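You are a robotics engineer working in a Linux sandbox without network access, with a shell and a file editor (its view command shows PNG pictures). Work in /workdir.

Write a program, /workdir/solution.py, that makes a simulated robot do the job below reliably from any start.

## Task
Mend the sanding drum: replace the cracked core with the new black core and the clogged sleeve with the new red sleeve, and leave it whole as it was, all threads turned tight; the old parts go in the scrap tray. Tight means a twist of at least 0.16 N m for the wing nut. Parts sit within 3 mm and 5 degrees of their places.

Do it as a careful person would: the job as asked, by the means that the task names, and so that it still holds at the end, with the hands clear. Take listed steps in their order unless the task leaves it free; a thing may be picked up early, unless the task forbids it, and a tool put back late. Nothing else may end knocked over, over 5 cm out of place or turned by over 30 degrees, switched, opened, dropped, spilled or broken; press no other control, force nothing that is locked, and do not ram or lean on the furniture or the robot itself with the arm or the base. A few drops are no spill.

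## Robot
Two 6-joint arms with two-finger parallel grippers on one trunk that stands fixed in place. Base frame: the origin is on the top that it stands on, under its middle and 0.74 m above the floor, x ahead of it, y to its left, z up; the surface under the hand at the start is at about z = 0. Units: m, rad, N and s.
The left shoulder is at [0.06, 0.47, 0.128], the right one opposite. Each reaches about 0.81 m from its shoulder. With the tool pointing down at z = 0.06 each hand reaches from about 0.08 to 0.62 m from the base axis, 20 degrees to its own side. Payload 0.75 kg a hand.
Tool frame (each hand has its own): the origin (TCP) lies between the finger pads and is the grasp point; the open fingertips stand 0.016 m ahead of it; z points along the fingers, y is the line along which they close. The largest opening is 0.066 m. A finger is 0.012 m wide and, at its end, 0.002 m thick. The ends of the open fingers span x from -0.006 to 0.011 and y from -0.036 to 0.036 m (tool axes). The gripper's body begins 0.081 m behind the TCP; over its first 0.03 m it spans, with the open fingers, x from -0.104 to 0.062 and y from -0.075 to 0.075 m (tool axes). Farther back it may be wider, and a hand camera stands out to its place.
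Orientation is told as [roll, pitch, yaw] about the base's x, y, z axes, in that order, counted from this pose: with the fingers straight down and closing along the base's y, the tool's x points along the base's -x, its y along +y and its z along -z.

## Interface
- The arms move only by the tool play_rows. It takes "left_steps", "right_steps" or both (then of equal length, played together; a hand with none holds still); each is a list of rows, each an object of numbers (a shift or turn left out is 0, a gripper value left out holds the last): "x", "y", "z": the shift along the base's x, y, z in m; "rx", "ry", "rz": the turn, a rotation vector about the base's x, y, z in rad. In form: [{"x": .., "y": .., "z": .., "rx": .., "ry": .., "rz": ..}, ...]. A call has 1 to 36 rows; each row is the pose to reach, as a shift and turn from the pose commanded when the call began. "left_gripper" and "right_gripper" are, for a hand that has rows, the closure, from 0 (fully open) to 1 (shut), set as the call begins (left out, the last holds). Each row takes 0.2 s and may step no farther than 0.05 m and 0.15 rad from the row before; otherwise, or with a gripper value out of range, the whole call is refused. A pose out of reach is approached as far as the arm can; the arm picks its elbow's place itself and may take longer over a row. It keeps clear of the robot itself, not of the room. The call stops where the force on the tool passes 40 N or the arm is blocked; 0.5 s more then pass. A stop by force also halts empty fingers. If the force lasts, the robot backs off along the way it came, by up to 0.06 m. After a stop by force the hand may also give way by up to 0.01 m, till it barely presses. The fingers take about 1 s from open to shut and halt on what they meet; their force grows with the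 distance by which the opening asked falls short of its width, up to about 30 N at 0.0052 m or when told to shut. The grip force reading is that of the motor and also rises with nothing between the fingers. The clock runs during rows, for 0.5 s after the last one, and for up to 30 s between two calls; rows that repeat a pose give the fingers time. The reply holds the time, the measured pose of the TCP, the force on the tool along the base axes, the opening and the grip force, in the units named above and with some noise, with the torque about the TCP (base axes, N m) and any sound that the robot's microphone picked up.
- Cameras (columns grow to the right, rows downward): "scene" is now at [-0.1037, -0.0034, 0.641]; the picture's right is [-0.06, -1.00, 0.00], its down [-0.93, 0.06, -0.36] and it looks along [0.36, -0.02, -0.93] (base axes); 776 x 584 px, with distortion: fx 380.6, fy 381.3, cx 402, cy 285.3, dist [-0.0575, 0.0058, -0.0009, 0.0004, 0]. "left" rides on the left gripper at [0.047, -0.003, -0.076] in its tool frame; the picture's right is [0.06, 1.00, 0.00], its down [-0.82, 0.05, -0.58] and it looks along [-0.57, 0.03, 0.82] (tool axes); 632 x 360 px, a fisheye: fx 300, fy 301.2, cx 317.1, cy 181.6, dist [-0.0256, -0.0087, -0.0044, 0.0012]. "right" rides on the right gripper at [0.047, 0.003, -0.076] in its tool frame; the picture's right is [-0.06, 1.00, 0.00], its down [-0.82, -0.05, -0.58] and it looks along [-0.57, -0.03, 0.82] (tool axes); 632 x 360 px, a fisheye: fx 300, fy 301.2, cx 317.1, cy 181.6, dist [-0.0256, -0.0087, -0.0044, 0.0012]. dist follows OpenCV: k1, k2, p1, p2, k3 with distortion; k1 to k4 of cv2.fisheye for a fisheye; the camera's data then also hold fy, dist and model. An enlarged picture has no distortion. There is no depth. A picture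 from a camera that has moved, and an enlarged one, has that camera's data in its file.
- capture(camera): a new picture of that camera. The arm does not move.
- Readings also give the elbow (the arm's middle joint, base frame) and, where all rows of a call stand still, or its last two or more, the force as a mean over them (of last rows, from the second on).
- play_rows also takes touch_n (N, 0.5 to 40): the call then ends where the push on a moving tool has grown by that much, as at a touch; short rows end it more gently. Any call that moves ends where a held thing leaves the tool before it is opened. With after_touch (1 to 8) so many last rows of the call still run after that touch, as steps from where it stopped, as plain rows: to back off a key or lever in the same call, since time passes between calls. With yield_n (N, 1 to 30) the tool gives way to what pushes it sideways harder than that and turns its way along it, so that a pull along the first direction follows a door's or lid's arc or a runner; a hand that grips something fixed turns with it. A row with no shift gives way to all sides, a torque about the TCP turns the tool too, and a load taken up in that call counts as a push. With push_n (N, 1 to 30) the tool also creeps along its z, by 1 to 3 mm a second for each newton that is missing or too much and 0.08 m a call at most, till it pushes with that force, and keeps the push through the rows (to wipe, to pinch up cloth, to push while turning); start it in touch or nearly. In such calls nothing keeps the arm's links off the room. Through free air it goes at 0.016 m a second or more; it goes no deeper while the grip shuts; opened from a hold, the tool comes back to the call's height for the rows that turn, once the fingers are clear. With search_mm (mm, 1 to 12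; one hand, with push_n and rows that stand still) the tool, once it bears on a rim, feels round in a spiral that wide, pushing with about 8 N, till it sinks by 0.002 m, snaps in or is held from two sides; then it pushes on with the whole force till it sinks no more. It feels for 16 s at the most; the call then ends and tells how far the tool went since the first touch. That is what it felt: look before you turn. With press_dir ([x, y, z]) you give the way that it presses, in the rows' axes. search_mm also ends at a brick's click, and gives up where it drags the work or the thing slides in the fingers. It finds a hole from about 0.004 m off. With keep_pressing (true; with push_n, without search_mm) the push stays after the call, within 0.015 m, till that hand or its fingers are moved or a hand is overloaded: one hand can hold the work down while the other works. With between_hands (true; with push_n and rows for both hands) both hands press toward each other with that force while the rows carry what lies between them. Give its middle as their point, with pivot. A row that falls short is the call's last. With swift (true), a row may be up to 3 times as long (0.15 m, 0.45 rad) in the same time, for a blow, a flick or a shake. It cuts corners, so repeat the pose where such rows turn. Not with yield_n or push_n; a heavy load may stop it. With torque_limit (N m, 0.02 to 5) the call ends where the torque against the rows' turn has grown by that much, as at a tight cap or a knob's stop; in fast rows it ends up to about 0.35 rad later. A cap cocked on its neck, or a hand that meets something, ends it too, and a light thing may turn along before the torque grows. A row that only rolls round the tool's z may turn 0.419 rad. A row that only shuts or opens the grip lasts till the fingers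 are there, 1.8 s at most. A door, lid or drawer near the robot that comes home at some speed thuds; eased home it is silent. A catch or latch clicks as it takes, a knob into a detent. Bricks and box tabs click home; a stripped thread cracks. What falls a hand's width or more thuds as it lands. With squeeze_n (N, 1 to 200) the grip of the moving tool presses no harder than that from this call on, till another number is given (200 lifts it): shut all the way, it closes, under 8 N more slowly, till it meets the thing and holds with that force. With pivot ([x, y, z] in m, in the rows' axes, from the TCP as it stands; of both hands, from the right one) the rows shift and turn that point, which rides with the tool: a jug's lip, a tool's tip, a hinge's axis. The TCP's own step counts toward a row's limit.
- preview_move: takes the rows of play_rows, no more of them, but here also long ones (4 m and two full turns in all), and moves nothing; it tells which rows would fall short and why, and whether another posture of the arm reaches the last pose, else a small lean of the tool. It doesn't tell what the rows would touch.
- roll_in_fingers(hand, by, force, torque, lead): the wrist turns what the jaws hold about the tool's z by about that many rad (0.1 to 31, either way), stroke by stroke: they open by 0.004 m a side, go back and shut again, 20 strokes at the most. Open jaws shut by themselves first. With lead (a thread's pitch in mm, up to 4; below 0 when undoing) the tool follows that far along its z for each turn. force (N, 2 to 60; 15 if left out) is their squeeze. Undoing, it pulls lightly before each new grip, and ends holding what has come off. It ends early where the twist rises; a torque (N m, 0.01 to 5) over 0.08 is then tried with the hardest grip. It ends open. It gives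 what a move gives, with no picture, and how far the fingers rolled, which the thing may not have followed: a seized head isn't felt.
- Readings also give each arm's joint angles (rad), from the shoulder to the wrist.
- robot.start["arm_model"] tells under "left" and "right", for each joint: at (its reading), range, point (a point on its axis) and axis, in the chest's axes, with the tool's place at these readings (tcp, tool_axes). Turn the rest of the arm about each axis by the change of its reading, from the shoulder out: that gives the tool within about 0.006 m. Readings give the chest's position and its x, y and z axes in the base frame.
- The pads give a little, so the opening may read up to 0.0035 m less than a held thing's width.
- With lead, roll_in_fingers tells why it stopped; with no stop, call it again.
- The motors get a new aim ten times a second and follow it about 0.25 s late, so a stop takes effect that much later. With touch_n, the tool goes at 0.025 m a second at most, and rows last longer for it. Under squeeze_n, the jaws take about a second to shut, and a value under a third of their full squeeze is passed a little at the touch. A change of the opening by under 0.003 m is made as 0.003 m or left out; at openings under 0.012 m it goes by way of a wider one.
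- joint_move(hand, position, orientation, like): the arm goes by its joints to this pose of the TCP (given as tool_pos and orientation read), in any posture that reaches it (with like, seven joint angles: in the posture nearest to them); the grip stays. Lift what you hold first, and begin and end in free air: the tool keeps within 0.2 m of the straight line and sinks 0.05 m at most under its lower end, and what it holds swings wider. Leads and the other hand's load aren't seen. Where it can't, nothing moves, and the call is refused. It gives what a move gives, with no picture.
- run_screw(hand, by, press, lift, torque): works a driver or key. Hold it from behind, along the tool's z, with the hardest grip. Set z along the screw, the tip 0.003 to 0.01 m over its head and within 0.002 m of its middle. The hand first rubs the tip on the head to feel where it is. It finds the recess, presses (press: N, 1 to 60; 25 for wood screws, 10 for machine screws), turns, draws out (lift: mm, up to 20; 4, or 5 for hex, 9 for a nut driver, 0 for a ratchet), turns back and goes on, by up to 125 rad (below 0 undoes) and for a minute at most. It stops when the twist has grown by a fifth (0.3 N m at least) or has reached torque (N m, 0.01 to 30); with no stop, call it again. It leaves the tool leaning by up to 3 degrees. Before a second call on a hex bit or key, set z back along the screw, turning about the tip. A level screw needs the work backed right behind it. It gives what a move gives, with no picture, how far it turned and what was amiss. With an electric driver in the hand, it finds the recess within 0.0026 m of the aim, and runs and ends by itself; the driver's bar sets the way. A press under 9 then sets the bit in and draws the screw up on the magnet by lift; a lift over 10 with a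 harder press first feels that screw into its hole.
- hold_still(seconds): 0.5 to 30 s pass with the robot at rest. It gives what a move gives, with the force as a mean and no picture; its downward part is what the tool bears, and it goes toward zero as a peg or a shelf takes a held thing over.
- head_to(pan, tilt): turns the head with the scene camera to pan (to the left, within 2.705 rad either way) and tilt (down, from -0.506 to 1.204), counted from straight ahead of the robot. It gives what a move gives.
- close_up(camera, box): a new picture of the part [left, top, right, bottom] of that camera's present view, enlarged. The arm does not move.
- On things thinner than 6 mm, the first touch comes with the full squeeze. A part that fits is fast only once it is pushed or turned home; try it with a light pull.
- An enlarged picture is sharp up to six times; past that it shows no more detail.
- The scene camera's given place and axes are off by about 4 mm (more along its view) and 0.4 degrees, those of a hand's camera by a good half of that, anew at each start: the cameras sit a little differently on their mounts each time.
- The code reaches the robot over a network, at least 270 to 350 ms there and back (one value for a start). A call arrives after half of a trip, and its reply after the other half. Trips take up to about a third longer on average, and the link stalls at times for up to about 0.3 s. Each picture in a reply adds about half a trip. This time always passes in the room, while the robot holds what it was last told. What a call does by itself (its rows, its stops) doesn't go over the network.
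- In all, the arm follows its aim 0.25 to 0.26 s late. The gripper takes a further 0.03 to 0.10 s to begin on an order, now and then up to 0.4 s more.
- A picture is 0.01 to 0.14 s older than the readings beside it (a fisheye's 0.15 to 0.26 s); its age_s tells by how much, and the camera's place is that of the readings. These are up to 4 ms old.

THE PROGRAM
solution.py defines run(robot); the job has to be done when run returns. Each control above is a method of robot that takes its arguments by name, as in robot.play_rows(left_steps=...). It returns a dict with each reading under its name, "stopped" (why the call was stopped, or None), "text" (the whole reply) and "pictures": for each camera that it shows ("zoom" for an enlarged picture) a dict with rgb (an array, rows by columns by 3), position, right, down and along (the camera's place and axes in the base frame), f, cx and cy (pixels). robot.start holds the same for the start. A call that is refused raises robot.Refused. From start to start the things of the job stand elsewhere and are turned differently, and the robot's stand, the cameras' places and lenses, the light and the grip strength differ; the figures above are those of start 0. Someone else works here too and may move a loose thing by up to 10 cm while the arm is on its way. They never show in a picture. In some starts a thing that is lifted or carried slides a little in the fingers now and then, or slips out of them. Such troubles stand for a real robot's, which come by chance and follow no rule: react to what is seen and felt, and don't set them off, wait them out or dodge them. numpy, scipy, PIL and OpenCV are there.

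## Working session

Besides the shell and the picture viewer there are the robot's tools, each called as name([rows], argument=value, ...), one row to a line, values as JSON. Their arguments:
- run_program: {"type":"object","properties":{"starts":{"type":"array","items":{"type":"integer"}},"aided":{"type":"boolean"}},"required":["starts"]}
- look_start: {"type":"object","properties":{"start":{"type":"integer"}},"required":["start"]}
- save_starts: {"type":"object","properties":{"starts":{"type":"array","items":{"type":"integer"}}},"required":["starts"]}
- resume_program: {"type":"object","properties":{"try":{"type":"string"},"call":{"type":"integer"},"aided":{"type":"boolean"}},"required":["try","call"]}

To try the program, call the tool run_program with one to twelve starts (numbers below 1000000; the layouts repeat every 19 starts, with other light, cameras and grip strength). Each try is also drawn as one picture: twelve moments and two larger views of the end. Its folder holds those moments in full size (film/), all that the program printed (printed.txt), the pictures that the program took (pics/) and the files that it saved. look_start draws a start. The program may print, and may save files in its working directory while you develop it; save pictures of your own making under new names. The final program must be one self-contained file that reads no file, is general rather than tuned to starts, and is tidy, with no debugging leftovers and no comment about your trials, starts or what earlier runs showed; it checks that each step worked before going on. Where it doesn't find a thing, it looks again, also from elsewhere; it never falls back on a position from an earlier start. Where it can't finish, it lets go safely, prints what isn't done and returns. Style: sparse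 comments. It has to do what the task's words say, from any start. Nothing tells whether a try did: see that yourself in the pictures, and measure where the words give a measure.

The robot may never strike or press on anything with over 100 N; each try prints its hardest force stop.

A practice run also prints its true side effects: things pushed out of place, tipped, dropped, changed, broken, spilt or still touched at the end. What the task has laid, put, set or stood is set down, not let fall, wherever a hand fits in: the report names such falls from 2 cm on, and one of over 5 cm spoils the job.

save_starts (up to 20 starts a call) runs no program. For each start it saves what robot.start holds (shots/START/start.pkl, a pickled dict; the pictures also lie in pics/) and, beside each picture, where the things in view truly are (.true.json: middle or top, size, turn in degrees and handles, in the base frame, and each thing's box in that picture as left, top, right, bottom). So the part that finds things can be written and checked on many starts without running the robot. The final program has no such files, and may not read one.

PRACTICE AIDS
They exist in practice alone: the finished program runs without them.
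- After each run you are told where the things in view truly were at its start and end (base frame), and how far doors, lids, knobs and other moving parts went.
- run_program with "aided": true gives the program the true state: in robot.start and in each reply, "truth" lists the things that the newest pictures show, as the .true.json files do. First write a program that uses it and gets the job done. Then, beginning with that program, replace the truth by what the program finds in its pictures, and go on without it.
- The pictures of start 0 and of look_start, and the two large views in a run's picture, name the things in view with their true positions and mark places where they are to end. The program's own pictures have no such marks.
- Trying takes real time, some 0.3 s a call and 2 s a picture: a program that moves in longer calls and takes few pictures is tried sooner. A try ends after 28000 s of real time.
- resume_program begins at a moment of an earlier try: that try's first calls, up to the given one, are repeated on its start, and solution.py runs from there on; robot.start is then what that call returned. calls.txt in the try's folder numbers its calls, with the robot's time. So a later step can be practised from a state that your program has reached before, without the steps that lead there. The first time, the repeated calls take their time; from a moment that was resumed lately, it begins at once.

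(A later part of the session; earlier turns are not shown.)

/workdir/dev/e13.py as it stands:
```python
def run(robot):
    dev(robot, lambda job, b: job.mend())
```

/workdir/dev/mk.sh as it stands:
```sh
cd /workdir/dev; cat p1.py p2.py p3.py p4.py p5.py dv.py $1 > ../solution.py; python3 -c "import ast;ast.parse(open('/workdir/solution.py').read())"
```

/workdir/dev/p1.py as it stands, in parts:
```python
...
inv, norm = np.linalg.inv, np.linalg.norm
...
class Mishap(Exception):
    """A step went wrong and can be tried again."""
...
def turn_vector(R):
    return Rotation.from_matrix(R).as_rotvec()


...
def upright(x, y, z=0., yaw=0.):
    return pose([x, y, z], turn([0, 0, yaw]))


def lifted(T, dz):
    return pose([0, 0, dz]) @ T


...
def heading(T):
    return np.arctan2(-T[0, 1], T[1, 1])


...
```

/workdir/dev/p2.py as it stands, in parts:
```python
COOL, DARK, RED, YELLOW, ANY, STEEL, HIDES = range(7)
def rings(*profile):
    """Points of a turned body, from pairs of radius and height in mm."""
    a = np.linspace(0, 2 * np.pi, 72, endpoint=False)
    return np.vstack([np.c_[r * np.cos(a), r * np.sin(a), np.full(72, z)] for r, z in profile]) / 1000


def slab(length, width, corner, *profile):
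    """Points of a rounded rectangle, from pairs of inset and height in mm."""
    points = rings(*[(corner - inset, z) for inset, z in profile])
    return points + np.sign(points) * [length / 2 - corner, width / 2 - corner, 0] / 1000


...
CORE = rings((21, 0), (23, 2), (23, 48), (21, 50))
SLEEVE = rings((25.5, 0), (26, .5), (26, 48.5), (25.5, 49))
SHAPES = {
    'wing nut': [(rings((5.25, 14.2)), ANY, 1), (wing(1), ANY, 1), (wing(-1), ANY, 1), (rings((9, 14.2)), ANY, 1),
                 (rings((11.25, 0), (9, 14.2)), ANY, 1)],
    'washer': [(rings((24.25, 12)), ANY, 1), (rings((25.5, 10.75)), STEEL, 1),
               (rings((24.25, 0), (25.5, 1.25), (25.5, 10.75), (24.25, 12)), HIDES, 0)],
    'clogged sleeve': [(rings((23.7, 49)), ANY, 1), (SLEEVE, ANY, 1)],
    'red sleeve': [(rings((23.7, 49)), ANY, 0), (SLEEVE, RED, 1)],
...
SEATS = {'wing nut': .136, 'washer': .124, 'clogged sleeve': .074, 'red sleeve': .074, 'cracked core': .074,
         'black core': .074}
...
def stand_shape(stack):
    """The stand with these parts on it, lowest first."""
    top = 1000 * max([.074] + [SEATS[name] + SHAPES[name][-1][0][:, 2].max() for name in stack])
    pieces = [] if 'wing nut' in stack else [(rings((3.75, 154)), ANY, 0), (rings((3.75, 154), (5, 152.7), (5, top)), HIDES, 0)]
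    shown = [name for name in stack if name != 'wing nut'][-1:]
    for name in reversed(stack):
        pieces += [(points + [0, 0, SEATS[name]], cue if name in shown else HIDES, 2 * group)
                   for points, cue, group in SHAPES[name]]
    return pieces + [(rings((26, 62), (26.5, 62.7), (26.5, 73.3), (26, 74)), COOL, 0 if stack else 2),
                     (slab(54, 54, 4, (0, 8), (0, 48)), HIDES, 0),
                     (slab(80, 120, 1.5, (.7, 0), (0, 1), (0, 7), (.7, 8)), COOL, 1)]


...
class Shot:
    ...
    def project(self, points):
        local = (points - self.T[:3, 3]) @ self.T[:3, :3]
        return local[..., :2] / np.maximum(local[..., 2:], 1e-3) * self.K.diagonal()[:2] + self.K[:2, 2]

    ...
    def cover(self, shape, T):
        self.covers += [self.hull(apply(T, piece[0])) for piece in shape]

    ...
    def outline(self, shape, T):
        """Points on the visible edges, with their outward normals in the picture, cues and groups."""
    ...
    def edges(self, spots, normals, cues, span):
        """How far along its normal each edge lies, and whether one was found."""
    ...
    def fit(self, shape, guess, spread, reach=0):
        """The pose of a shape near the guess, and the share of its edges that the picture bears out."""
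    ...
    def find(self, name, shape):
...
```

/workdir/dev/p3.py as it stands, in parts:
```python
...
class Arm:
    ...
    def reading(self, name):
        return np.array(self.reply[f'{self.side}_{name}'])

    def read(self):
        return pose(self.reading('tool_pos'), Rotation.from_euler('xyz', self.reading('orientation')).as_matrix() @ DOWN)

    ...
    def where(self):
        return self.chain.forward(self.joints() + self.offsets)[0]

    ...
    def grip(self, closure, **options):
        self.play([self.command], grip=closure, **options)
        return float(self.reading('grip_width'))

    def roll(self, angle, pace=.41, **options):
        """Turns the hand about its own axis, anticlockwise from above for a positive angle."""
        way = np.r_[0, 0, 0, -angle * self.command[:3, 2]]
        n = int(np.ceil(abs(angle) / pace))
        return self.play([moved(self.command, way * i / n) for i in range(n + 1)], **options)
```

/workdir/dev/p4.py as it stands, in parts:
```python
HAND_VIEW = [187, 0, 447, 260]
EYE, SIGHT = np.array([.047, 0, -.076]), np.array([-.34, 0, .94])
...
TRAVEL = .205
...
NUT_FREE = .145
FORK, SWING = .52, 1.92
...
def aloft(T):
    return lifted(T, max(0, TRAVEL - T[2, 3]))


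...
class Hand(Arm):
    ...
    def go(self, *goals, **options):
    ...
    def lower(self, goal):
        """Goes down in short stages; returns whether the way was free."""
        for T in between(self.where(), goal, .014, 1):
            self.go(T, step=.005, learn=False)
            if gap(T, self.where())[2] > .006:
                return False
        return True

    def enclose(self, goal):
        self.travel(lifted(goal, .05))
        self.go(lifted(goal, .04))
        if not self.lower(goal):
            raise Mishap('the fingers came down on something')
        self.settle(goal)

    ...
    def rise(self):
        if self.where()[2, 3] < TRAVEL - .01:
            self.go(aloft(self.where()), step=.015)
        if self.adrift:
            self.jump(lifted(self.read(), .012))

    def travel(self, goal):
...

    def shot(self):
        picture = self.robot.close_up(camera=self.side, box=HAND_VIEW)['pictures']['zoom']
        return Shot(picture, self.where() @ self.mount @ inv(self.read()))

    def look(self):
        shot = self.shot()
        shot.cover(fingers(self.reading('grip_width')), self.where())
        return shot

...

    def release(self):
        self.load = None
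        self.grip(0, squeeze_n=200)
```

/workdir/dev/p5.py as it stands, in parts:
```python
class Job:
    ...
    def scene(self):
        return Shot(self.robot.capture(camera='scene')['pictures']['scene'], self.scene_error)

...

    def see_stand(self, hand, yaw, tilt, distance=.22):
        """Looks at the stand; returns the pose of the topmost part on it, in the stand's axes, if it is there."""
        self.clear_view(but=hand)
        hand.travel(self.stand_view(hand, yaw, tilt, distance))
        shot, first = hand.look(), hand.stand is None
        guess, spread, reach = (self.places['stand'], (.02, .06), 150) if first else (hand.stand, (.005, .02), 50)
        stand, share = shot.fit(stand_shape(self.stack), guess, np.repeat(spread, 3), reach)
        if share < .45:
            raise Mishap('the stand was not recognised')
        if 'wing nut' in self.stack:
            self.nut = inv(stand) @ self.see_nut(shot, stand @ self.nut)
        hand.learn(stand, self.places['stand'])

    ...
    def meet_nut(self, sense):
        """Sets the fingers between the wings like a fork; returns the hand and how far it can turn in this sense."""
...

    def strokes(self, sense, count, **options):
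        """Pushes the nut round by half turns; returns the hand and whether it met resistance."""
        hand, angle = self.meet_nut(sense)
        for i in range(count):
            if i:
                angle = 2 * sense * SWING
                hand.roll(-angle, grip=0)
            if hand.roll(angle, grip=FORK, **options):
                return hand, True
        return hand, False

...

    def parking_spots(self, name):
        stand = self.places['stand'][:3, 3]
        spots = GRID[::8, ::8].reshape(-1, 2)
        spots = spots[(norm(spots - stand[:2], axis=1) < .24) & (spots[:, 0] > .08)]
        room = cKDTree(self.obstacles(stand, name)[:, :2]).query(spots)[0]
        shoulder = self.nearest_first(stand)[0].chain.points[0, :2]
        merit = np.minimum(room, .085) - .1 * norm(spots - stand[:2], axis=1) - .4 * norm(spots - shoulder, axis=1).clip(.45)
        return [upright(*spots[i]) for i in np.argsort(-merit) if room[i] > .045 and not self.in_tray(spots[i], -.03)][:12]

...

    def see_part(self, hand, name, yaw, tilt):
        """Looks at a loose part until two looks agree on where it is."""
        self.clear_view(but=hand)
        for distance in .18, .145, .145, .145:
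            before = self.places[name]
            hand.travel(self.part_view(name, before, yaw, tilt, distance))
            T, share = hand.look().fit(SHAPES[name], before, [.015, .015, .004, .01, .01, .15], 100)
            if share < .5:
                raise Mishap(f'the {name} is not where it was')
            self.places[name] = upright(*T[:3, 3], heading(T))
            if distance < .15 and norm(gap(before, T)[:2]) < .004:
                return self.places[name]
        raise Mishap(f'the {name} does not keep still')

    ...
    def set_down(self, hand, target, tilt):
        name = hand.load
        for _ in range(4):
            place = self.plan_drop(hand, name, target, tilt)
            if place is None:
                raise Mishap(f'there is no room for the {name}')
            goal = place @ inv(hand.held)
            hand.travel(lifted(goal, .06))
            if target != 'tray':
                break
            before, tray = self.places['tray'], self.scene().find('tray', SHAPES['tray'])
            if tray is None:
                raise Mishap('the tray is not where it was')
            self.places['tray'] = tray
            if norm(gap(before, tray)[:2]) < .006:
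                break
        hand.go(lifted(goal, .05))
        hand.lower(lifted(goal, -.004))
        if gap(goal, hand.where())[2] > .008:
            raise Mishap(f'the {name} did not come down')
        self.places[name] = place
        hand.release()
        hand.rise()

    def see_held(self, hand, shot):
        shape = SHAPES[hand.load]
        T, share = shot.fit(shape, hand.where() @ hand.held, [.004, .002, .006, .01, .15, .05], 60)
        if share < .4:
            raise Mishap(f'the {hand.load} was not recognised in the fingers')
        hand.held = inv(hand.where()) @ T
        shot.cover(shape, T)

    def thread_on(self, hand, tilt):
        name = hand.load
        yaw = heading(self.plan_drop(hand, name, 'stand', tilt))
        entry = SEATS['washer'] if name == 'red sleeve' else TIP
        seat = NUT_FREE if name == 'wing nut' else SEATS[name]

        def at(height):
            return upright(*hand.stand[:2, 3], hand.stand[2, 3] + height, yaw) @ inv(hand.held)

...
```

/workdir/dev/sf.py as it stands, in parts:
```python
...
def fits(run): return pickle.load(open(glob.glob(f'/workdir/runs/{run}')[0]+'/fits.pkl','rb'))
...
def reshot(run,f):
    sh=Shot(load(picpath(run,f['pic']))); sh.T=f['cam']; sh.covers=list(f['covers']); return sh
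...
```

View /tmp/a.png

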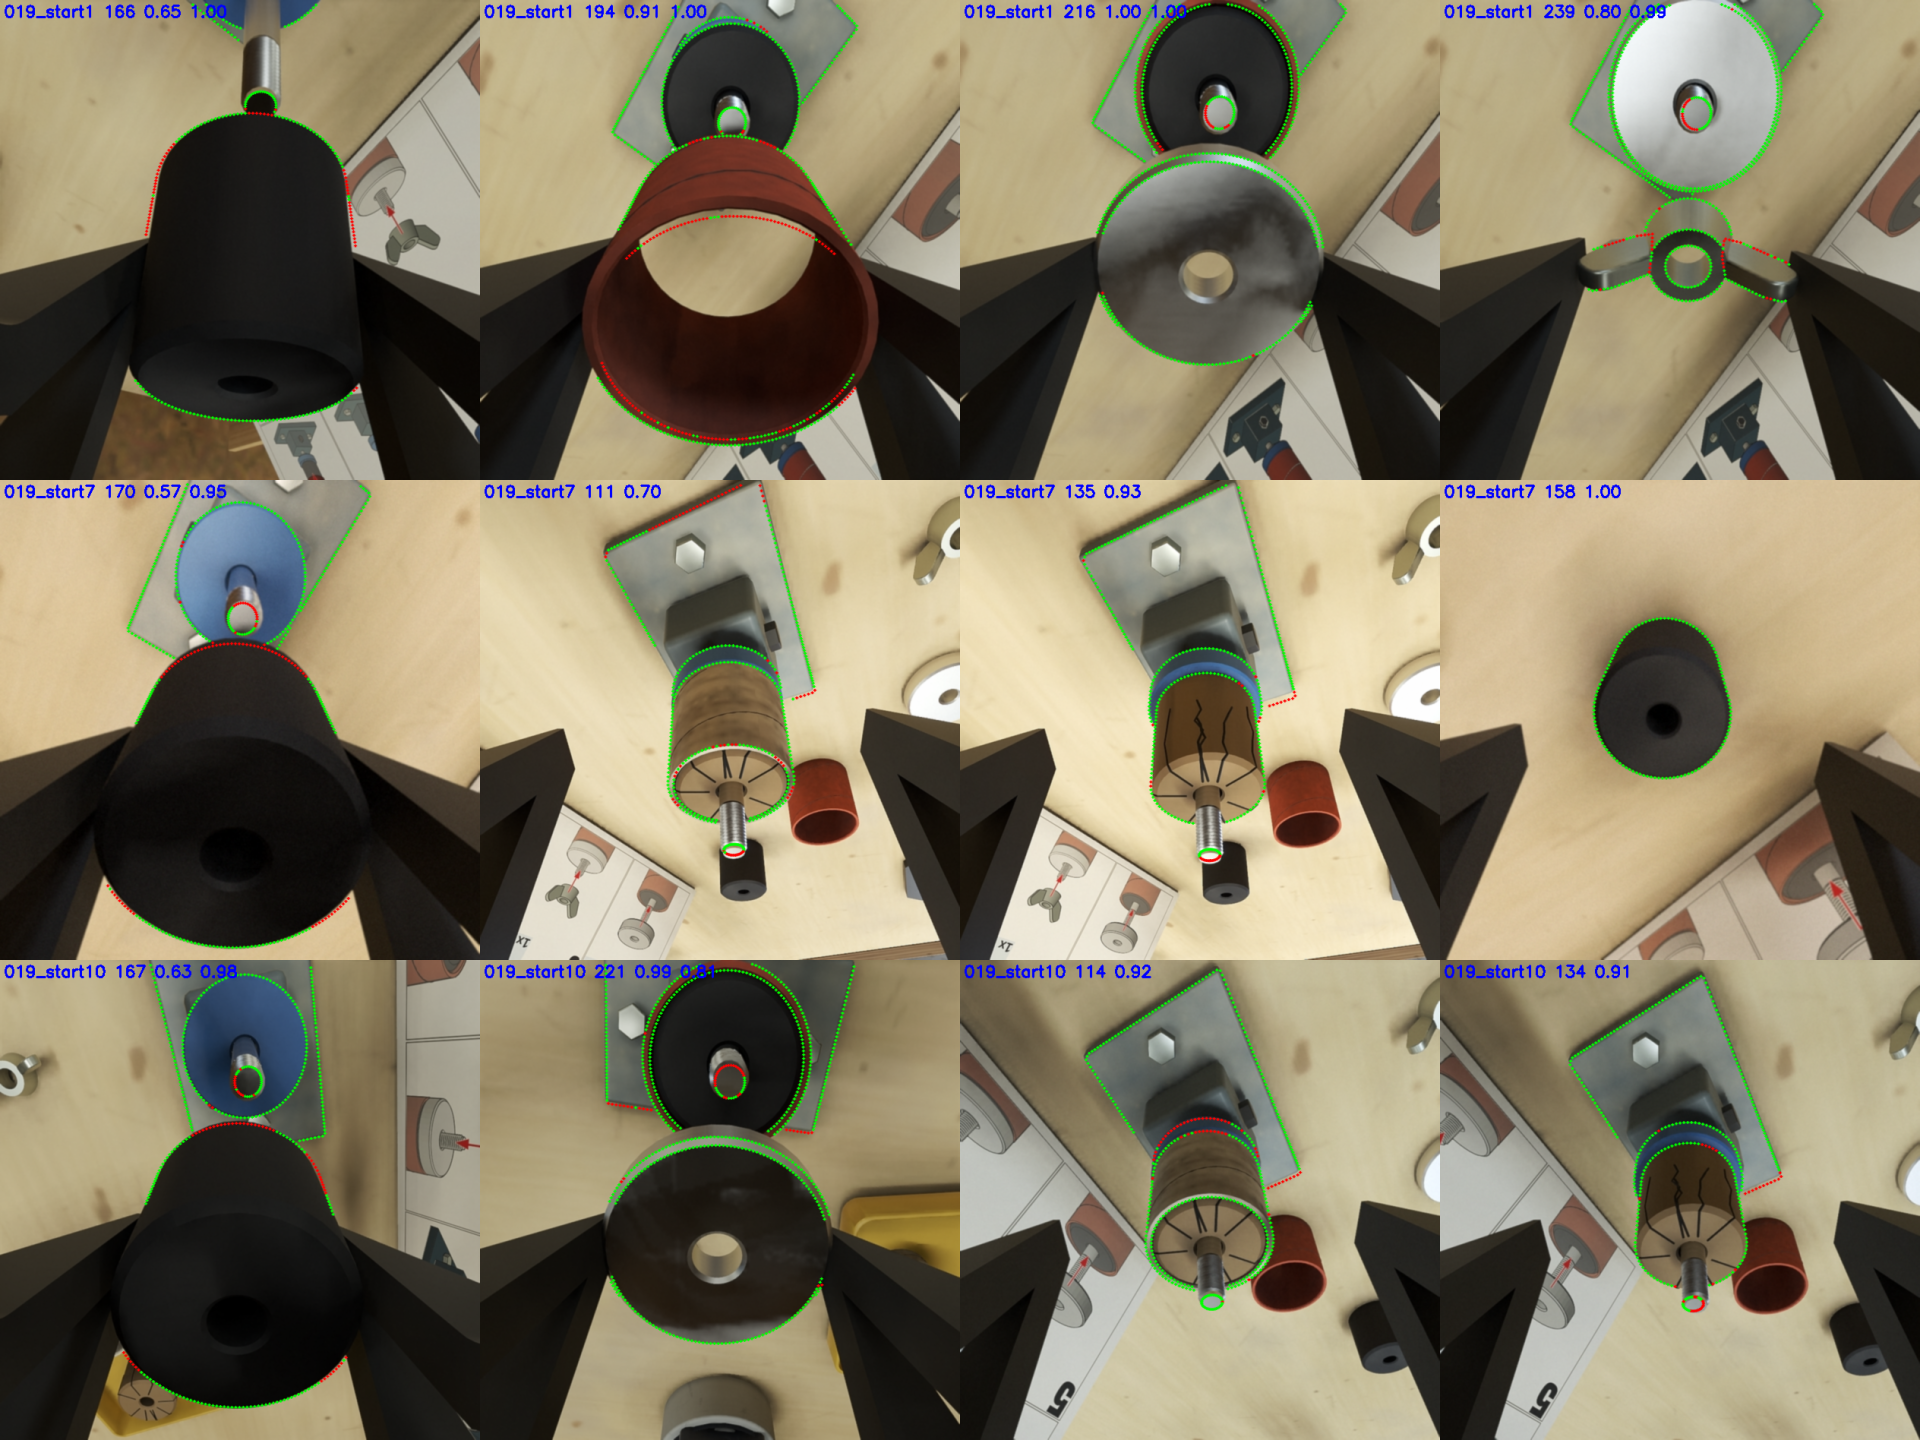

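```bash
cd /workdir/dev; cat > t11.py <<'E'
from sf import *
def score(sh,shape,T):
    P,N,c,g=sh.outline(shape,T); t,ok=sh.edges(sh.project(P),N,c,2); return np.mean(ok*np.exp(-(t/1.0)**2))
R=['019_start1','019_start7','019_start10','019_start0']
FS=[(r,f) for r in R for f in fits(r)]
core=[(reshot(r,f),f) for r,f in FS if f['who'] in('see_held','see_part') and len(f['shape'])==1]
print(len(core))
def ev(S,mk):
    out=[]
    for sh,f in S:
        shape=mk(f); T,q=sh.fit(shape,f['T'],f['spread']); out.append(score(sh,shape,T))
    return np.array(out)
for r in 22,22.25,22.5,22.75,23:
  for c in 1.5,2,2.5:
    s=ev(core,lambda f:[(rings((r-c,0),(r,c),(r,50-c),(r-c,50)),DARK,1)]); print('core',r,c,s.mean().round(3),s.round(2))
sl=[(reshot(r,f),f) for r,f in FS if f['who'] in('see_held','see_part') and len(f['shape'])==2]
for ro,ri,h in (26,23.7,49),(26,23.4,49),(26,24,49),(25.8,23.5,49),(25.8,23.3,49),(26,23.5,50),(26,23.5,49.5),(26,23.5,48.5),(25.6,23.3,49):
    s=ev(sl,lambda f:[(rings((ri,h)),ANY,0),(rings((ro-.5,0),(ro,.5),(ro,h-.5),(ro-.5,h)),RED,1)]); print('sleeve',ro,ri,h,s.mean().round(3),s.round(2))
st=[(reshot(r,f),f) for r,f in FS if f['who'] in('see_stand',)][::2]
for L,W,H,dz in (120,80,8,0),(118,80,8,0),(119,80,8,0),(120,79,8,0),(120,80,6,0),(120,80,7,0),(120,80,9,0),(120,80,10,0),(120,80,8,-1),(120,80,8,1):
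    s=ev(st,lambda f:f['shape'][:-1]+[(slab(W,L,1.5,(.7,dz),(0,1+dz),(0,H-1),(.7,H)),COOL,1)]); print('plate',L,W,H,dz,s.mean().round(3))
E
python3 t11.py
```

```text
9
core 22 1.5 0.708 [0.48 0.45 0.84 0.92 0.88 0.48 0.88 0.86 0.58]
core 22 2 0.73 [0.56 0.54 0.74 0.95 0.93 0.46 0.94 0.91 0.54]
core 22 2.5 0.75 [0.66 0.63 0.59 0.98 0.97 0.51 0.98 0.93 0.51]
core 22.25 1.5 0.712 [0.51 0.49 0.79 0.94 0.9  0.45 0.91 0.89 0.53]
core 22.25 2 0.734 [0.61 0.58 0.64 0.97 0.95 0.48 0.97 0.92 0.49]
core 22.25 2.5 0.771 [0.78 0.75 0.53 0.99 0.98 0.5  0.99 0.95 0.47]
core 22.5 1.5 0.712 [0.54 0.49 0.71 0.96 0.93 0.44 0.95 0.91 0.48]
core 22.5 2 0.752 [0.71 0.69 0.59 0.98 0.97 0.45 0.98 0.93 0.46]
core 22.5 2.5 0.788 [0.86 0.84 0.54 0.99 0.98 0.49 0.99 0.95 0.45]
core 22.75 1.5 0.728 [0.63 0.59 0.64 0.97 0.95 0.43 0.97 0.92 0.45]
core 22.75 2 0.772 [0.82 0.82 0.54 0.99 0.98 0.45 0.99 0.95 0.41]
core 22.75 2.5 0.777 [0.85 0.8  0.53 0.99 0.98 0.48 0.99 0.95 0.43]
core 23 1.5 0.758 [0.75 0.74 0.6  0.98 0.97 0.42 0.98 0.94 0.43]
core 23 2 0.777 [0.87 0.85 0.51 0.99 0.98 0.44 0.99 0.95 0.41]
core 23 2.5 0.741 [0.75 0.65 0.5  0.98 0.98 0.47 0.98 0.94 0.41]
sleeve 26 23.7 49 0.623 [0.72 0.65 0.54 0.68 0.62 0.47 0.71 0.64 0.57]
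sleeve 26 23.4 49 0.596 [0.74 0.61 0.42 0.69 0.57 0.4  0.8  0.72 0.42]
sleeve 26 24 49 0.733 [0.81 0.74 0.63 0.77 0.72 0.62 0.87 0.81 0.63]
sleeve 25.8 23.5 49 0.612 [0.72 0.66 0.48 0.68 0.63 0.42 0.7  0.65 0.57]
sleeve 25.8 23.3 49 0.602 [0.74 0.61 0.41 0.68 0.59 0.4  0.8  0.73 0.46]
sleeve 26 23.5 50 0.61 [0.74 0.62 0.44 0.68 0.6  0.42 0.8  0.68 0.51]
sleeve 26 23.5 49.5 0.606 [0.74 0.63 0.42 0.68 0.59 0.41 0.79 0.72 0.48]
sleeve 26 23.5 48.5 0.618 [0.73 0.61 0.52 0.66 0.59 0.49 0.78 0.73 0.46]
sleeve 25.6 23.3 49 0.614 [0.71 0.66 0.47 0.68 0.63 0.42 0.71 0.65 0.59]
plate 120 80 8 0 0.81
plate 118 80 8 0 0.817
plate 119 80 8 0 0.808
plate 120 79 8 0 0.803
plate 120 80 6 0 0.824
plate 120 80 7 0 0.813
plate 120 80 9 0 0.825
plate 120 80 10 0 0.824
plate 120 80 8 -1 0.807
plate 120 80 8 1 0.812
```

```bash
cd /workdir/dev; cat > t11.py <<'E'
from sf import *
def score(sh,shape,T):
    P,N,c,g=sh.outline(shape,T); t,ok=sh.edges(sh.project(P),N,c,2); return np.mean(ok*np.exp(-(t/1.0)**2))
R=['019_start1','019_start7','019_start10','019_start0']
FS=[(r,f) for r in R for f in fits(r)]
core=[(reshot(r,f),f) for r,f in FS if f['who'] in('see_held',) and len(f['shape'])==1]
def ev(S,mk):
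    out=[];ps=[]
    for sh,f in S:
        shape=mk(f); T,q=sh.fit(shape,f['guess'],f['spread'],60); out.append(score(sh,shape,T)); ps.append(np.r_[(inv(f['guess'])@T)[:3,3]*1000,np.degrees(turn_vector((inv(f['guess'])@T)[:3,:3]))[:2]].round(1))
    return np.array(out),np.array(ps).tolist()
for sx,sy in (1,1),(1,.97),(1.02,.97),(1.02,.95),(1.04,.95),(1.03,.97),(1.04,.97),(1.05,.96),(1.03,.94),(1,.95),(1.02,.98):
    s,p=ev(core,lambda f:[(CORE*[sx,sy,1],DARK,1)]); print('core',sx,sy,s.mean().round(3),s.round(2),p)
sl=[(reshot(r,f),f) for r,f in FS if f['who'] in('see_held','see_part') and len(f['shape'])==2]
for ro,ri,h in (26,24,49),(26,24.2,49),(26,24.4,49),(26,24.2,50),(26,24.2,49.5),(25.8,24,49),(26.2,24.2,49):
    s,p=ev(sl,lambda f:[(rings((ri,h)),ANY,0),(rings((ro-.5,0),(ro,.5),(ro,h-.5),(ro-.5,h)),RED,1)]); print('sleeve',ro,ri,h,s.mean().round(3),s.round(2))
w=[(reshot(r,f),f) for r,f in FS if f['who'] in('see_held','see_part') and len(f['shape'])==3]
for ri in 6,6.25,6.5,6.75,7:
    s,p=ev(w,lambda f:[(rings((ri,12)),ANY,0)]+SHAPES['washer']); print('washer',ri,s.mean().round(3),s.round(2))
w=[(reshot(r,f),f) for r,f in FS if f['who'] in('thread_on',)]
for r,z in (3.75,154),(4,154),(4.25,154),(3.5,154),(4,153),(4,155),(4,156),(3.75,155),(4.25,155):
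    s,p=ev(w,lambda f:[(rings((r,z)),ANY,0)]+f['shape'][1:]); print('tip',r,z,s.mean().round(3),s.round(2))
E
python3 t11.py
```

```text
core 1 1 0.457 [0.53 0.45 0.39] [[0.4, -0.8, -1.2, -0.0, -3.9], [1.0, 0.4, -0.6, -0.1, 0.0], [1.6, -0.4, -1.2, 0.2, 3.3]]
core 1 0.97 0.79 [0.77 0.74 0.86] [[-0.5, -0.8, -0.8, 0.2, -1.9], [-0.3, 0.3, 0.1, -0.1, 0.8], [1.2, -0.7, 0.1, -0.1, 1.1]]
core 1.02 0.97 0.944 [0.88 0.97 0.98] [[-0.3, -0.8, -0.9, 0.1, -0.8], [0.2, 0.3, -0.3, -0.1, 0.1], [1.8, -0.7, -0.2, -0.1, -0.1]]
core 1.02 0.95 0.714 [0.79 0.7  0.65] [[-1.4, -0.9, -0.4, 0.0, 1.4], [0.1, 0.3, 0.5, -0.0, -1.3], [1.6, -0.7, 0.6, 0.1, -1.5]]
core 1.04 0.95 0.577 [0.72 0.52 0.49] [[-1.3, -0.9, -0.5, -0.0, 2.3], [0.7, 0.3, 0.1, -0.1, -2.5], [2.2, -0.7, -0.1, 0.0, -2.0]]
core 1.03 0.97 0.919 [0.92 0.94 0.89] [[-0.2, -0.8, -1.0, 0.1, -0.3], [0.5, 0.3, -0.5, -0.1, -0.3], [2.0, -0.7, -0.4, -0.1, -0.5]]
core 1.04 0.97 0.847 [0.94 0.84 0.76] [[-0.2, -0.8, -1.0, 0.1, 0.2], [0.8, 0.3, -0.7, -0.1, -0.7], [2.3, -0.7, -0.7, -0.0, -0.9]]
core 1.05 0.96 0.627 [0.83 0.53 0.52] [[-0.7, -0.8, -0.8, 0.0, 1.8], [1.0, 0.3, -0.5, -0.0, -1.9], [2.5, -0.6, -0.7, 0.1, -1.7]]
core 1.03 0.94 0.535 [0.64 0.48 0.48] [[-1.8, -0.9, -0.2, -0.1, 2.7], [0.4, 0.3, 0.7, -0.1, -2.9], [1.9, -0.6, 0.6, 0.1, -2.6]]
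core 1 0.95 0.915 [0.87 0.96 0.91] [[-1.6, -0.9, -0.4, 0.1, 0.4], [-0.5, 0.3, 0.9, -0.1, -0.5], [1.0, -0.7, 1.1, -0.1, -0.7]]
core 1.02 0.98 0.818 [0.72 0.82 0.92] [[0.1, -0.8, -1.1, 0.1, -1.7], [0.3, 0.3, -0.7, -0.1, 0.9], [1.8, -0.7, -0.7, -0.1, 0.9]]
sleeve 26 24 49 0.734 [0.81 0.74 0.64 0.78 0.73 0.61 0.87 0.8  0.63]
sleeve 26 24.2 49 0.762 [0.86 0.83 0.57 0.85 0.85 0.56 0.91 0.83 0.58]
sleeve 26 24.4 49 0.702 [0.81 0.76 0.56 0.82 0.81 0.52 0.82 0.73 0.49]
sleeve 26 24.2 50 0.769 [0.87 0.84 0.56 0.86 0.86 0.57 0.9  0.82 0.64]
sleeve 26 24.2 49.5 0.766 [0.87 0.83 0.57 0.86 0.86 0.56 0.91 0.83 0.61]
sleeve 25.8 24 49 0.767 [0.87 0.83 0.59 0.84 0.85 0.57 0.91 0.83 0.61]
sleeve 26.2 24.2 49 0.734 [0.81 0.75 0.65 0.77 0.73 0.58 0.87 0.81 0.63]
washer 6 0.799 [0.77 0.82 0.82 0.75 0.76 0.81 0.76 0.83 0.85]
washer 6.25 0.813 [0.84 0.84 0.79 0.85 0.79 0.75 0.83 0.82 0.8 ]
washer 6.5 0.91 [0.94 0.95 0.89 0.92 0.89 0.85 0.94 0.92 0.91]
washer 6.75 0.841 [0.86 0.86 0.83 0.81 0.83 0.81 0.86 0.87 0.84]
washer 7 0.768 [0.78 0.8  0.77 0.74 0.76 0.73 0.76 0.79 0.77]
tip 3.75 154 0.772 [0.77 0.78 0.78 0.86 0.75 0.78 0.72 0.82 0.79 0.69 0.62 0.89]
tip 4 154 0.796 [0.77 0.77 0.76 0.83 0.79 0.79 0.76 0.84 0.84 0.74 0.76 0.91]
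tip 4.25 154 0.78 [0.69 0.77 0.74 0.86 0.79 0.79 0.72 0.83 0.79 0.72 0.77 0.88]
tip 3.5 154 0.748 [0.62 0.79 0.76 0.86 0.75 0.78 0.67 0.83 0.78 0.71 0.6  0.85]
tip 4 153 0.767 [0.55 0.75 0.76 0.83 0.81 0.79 0.78 0.83 0.83 0.73 0.62 0.91]
tip 4 155 0.796 [0.82 0.8  0.76 0.86 0.77 0.79 0.72 0.83 0.83 0.73 0.76 0.89]
tip 4 156 0.768 [0.52 0.81 0.76 0.87 0.76 0.79 0.71 0.82 0.82 0.71 0.75 0.89]
tip 3.75 155 0.754 [0.51 0.78 0.79 0.86 0.74 0.78 0.72 0.83 0.79 0.71 0.63 0.88]
tip 4.25 155 0.785 [0.72 0.76 0.75 0.87 0.79 0.79 0.73 0.83 0.81 0.72 0.76 0.89]
```

```bash
cd /workdir/dev; python3 - <<'E'
s=open('p2.py').read()
s=s.replace("""    'washer': [(rings((24.25, 12)), ANY, 1), (rings((25.5, 10.75)), STEEL, 1),""","""    'washer': [(rings((6.5, 12)), ANY, 0), (rings((24.25, 12)), ANY, 1), (rings((25.5, 10.75)), STEEL, 1),""")
s=s.replace("rings((23.7, 49))","rings((24.2, 49.5))").replace("(26, 48.5), (25.5, 49))","(26, 49), (25.5, 49.5))")
s=s.replace("rings((3.75, 154))","rings((4, 154.5))").replace("rings((3.75, 154), (5, 152.7), (5, top))","rings((4, 154.5), (5, 153.5), (5, top))")
open('p2.py','w').write(s)
s=open('p4.py').read()
s=s.replace("HAND_VIEW = [187, 0, 447, 260]","NARROW, WIDE = [187, 0, 447, 260], [67, 0, 567, 360]")
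s=s.replace("""    def shot(self):
        picture = self.robot.close_up(camera=self.side, box=HAND_VIEW)""","""    def shot(self, box=NARROW):
        picture = self.robot.close_up(camera=self.side, box=box)""")
s=s.replace("""    def look(self):
        shot = self.shot()""","""    def look(self, box=NARROW):
        shot = self.shot(box)""")
s=s.replace("""        self.travel(lifted(goal, .05))
        self.go(lifted(goal, .04))""","""        self.travel(lifted(goal, .05))
        self.go(lifted(goal, .04), grip=0)""")
s=s.replace("""    def release(self):
        self.load = None
        self.grip(0, squeeze_n=200)""","""    def release(self):
        self.load = None
        self.grip(max(0, .85 - self.reading('grip_width') / .066), squeeze_n=200)""")
s=s.replace("""        if self.where()[2, 3] < TRAVEL - .01:
            self.go(aloft(self.where()), step=.015)
""","""        if self.where()[2, 3] < TRAVEL - .01:
            self.go(aloft(self.where()), step=.015)
        if not self.load and self.reading('grip_width') < .064:
            self.grip(0)
""")
s=s.replace("self.go(lifted(goal, .04), grip=0)","self.go(lifted(goal, .04))")
open('p4.py','w').write(s)
s=open('p5.py').read()
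s=s.replace("""            before, tray = self.places['tray'], self.scene().find('tray', SHAPES['tray'])
            if tray is None:
                raise Mishap('the tray is not where it was')
            self.places['tray'] = tray
""","""            before, shot = self.places['tray'], hand.look(WIDE)
            shot.cover(SHAPES[name], hand.where() @ hand.held)
            tray, share = shot.fit(SHAPES['tray'], before, [.015, .015, .002, .005, .005, .1], 60)
            if share < .4:
                raise Mishap('the tray is not where it was')
            self.places['tray'] = upright(*tray[:3, 3], heading(tray))
""")
s=s.replace("hand.lower(lifted(goal, -.004))","hand.lower(lifted(goal, -.003))")
s=s.replace("""        shape = SHAPES[hand.load]
""","""        squash = [1.025, .97, 1] if hand.load == 'black core' else 1
        shape = [(points * squash, *rest) for points, *rest in SHAPES[hand.load]]
""")
a=s.index("    def strokes"); b=s.index("    def parking_spots")
s=s[:a]+'''    def strokes(self, sense, paces, **options):
        """Pushes the nut round by half turns; returns the hand and whether it met resistance."""
        hand, angle = self.meet_nut(sense)
        for i, pace in enumerate(paces):
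            if i:
                angle = 2 * sense * SWING
                hand.roll(-angle, grip=0)
            if hand.roll(angle, pace, grip=FORK, **options):
                return hand, True
        return hand, False

    def loosen(self, count):
        hand, stuck = self.strokes(1, [.41] * count)
        hand.grip(0)
        if stuck:
            raise Mishap('the wing nut does not turn')
        self.nut[2, 3] = NUT_FREE

    def tighten(self):
        hand, bears = self.strokes(-1, [.3] * 11 + [.04] * 6, torque_limit=.15)
        if not bears:
            raise Mishap('the wing nut did not come to bear')
        for _ in range(30):
            hand.roll(-.02)
            if hand.reading('torque')[2] > .35:
                break
        else:
            raise Mishap('the wing nut is not tight')
        hand.roll(.3)
        hand.grip(0)
        self.nut[2, 3] = SEATS['wing nut']

'''+s[b:]
open('p5.py','w').write(s)
E
sh mk.sh e13.py
```

```text
(no output)
```

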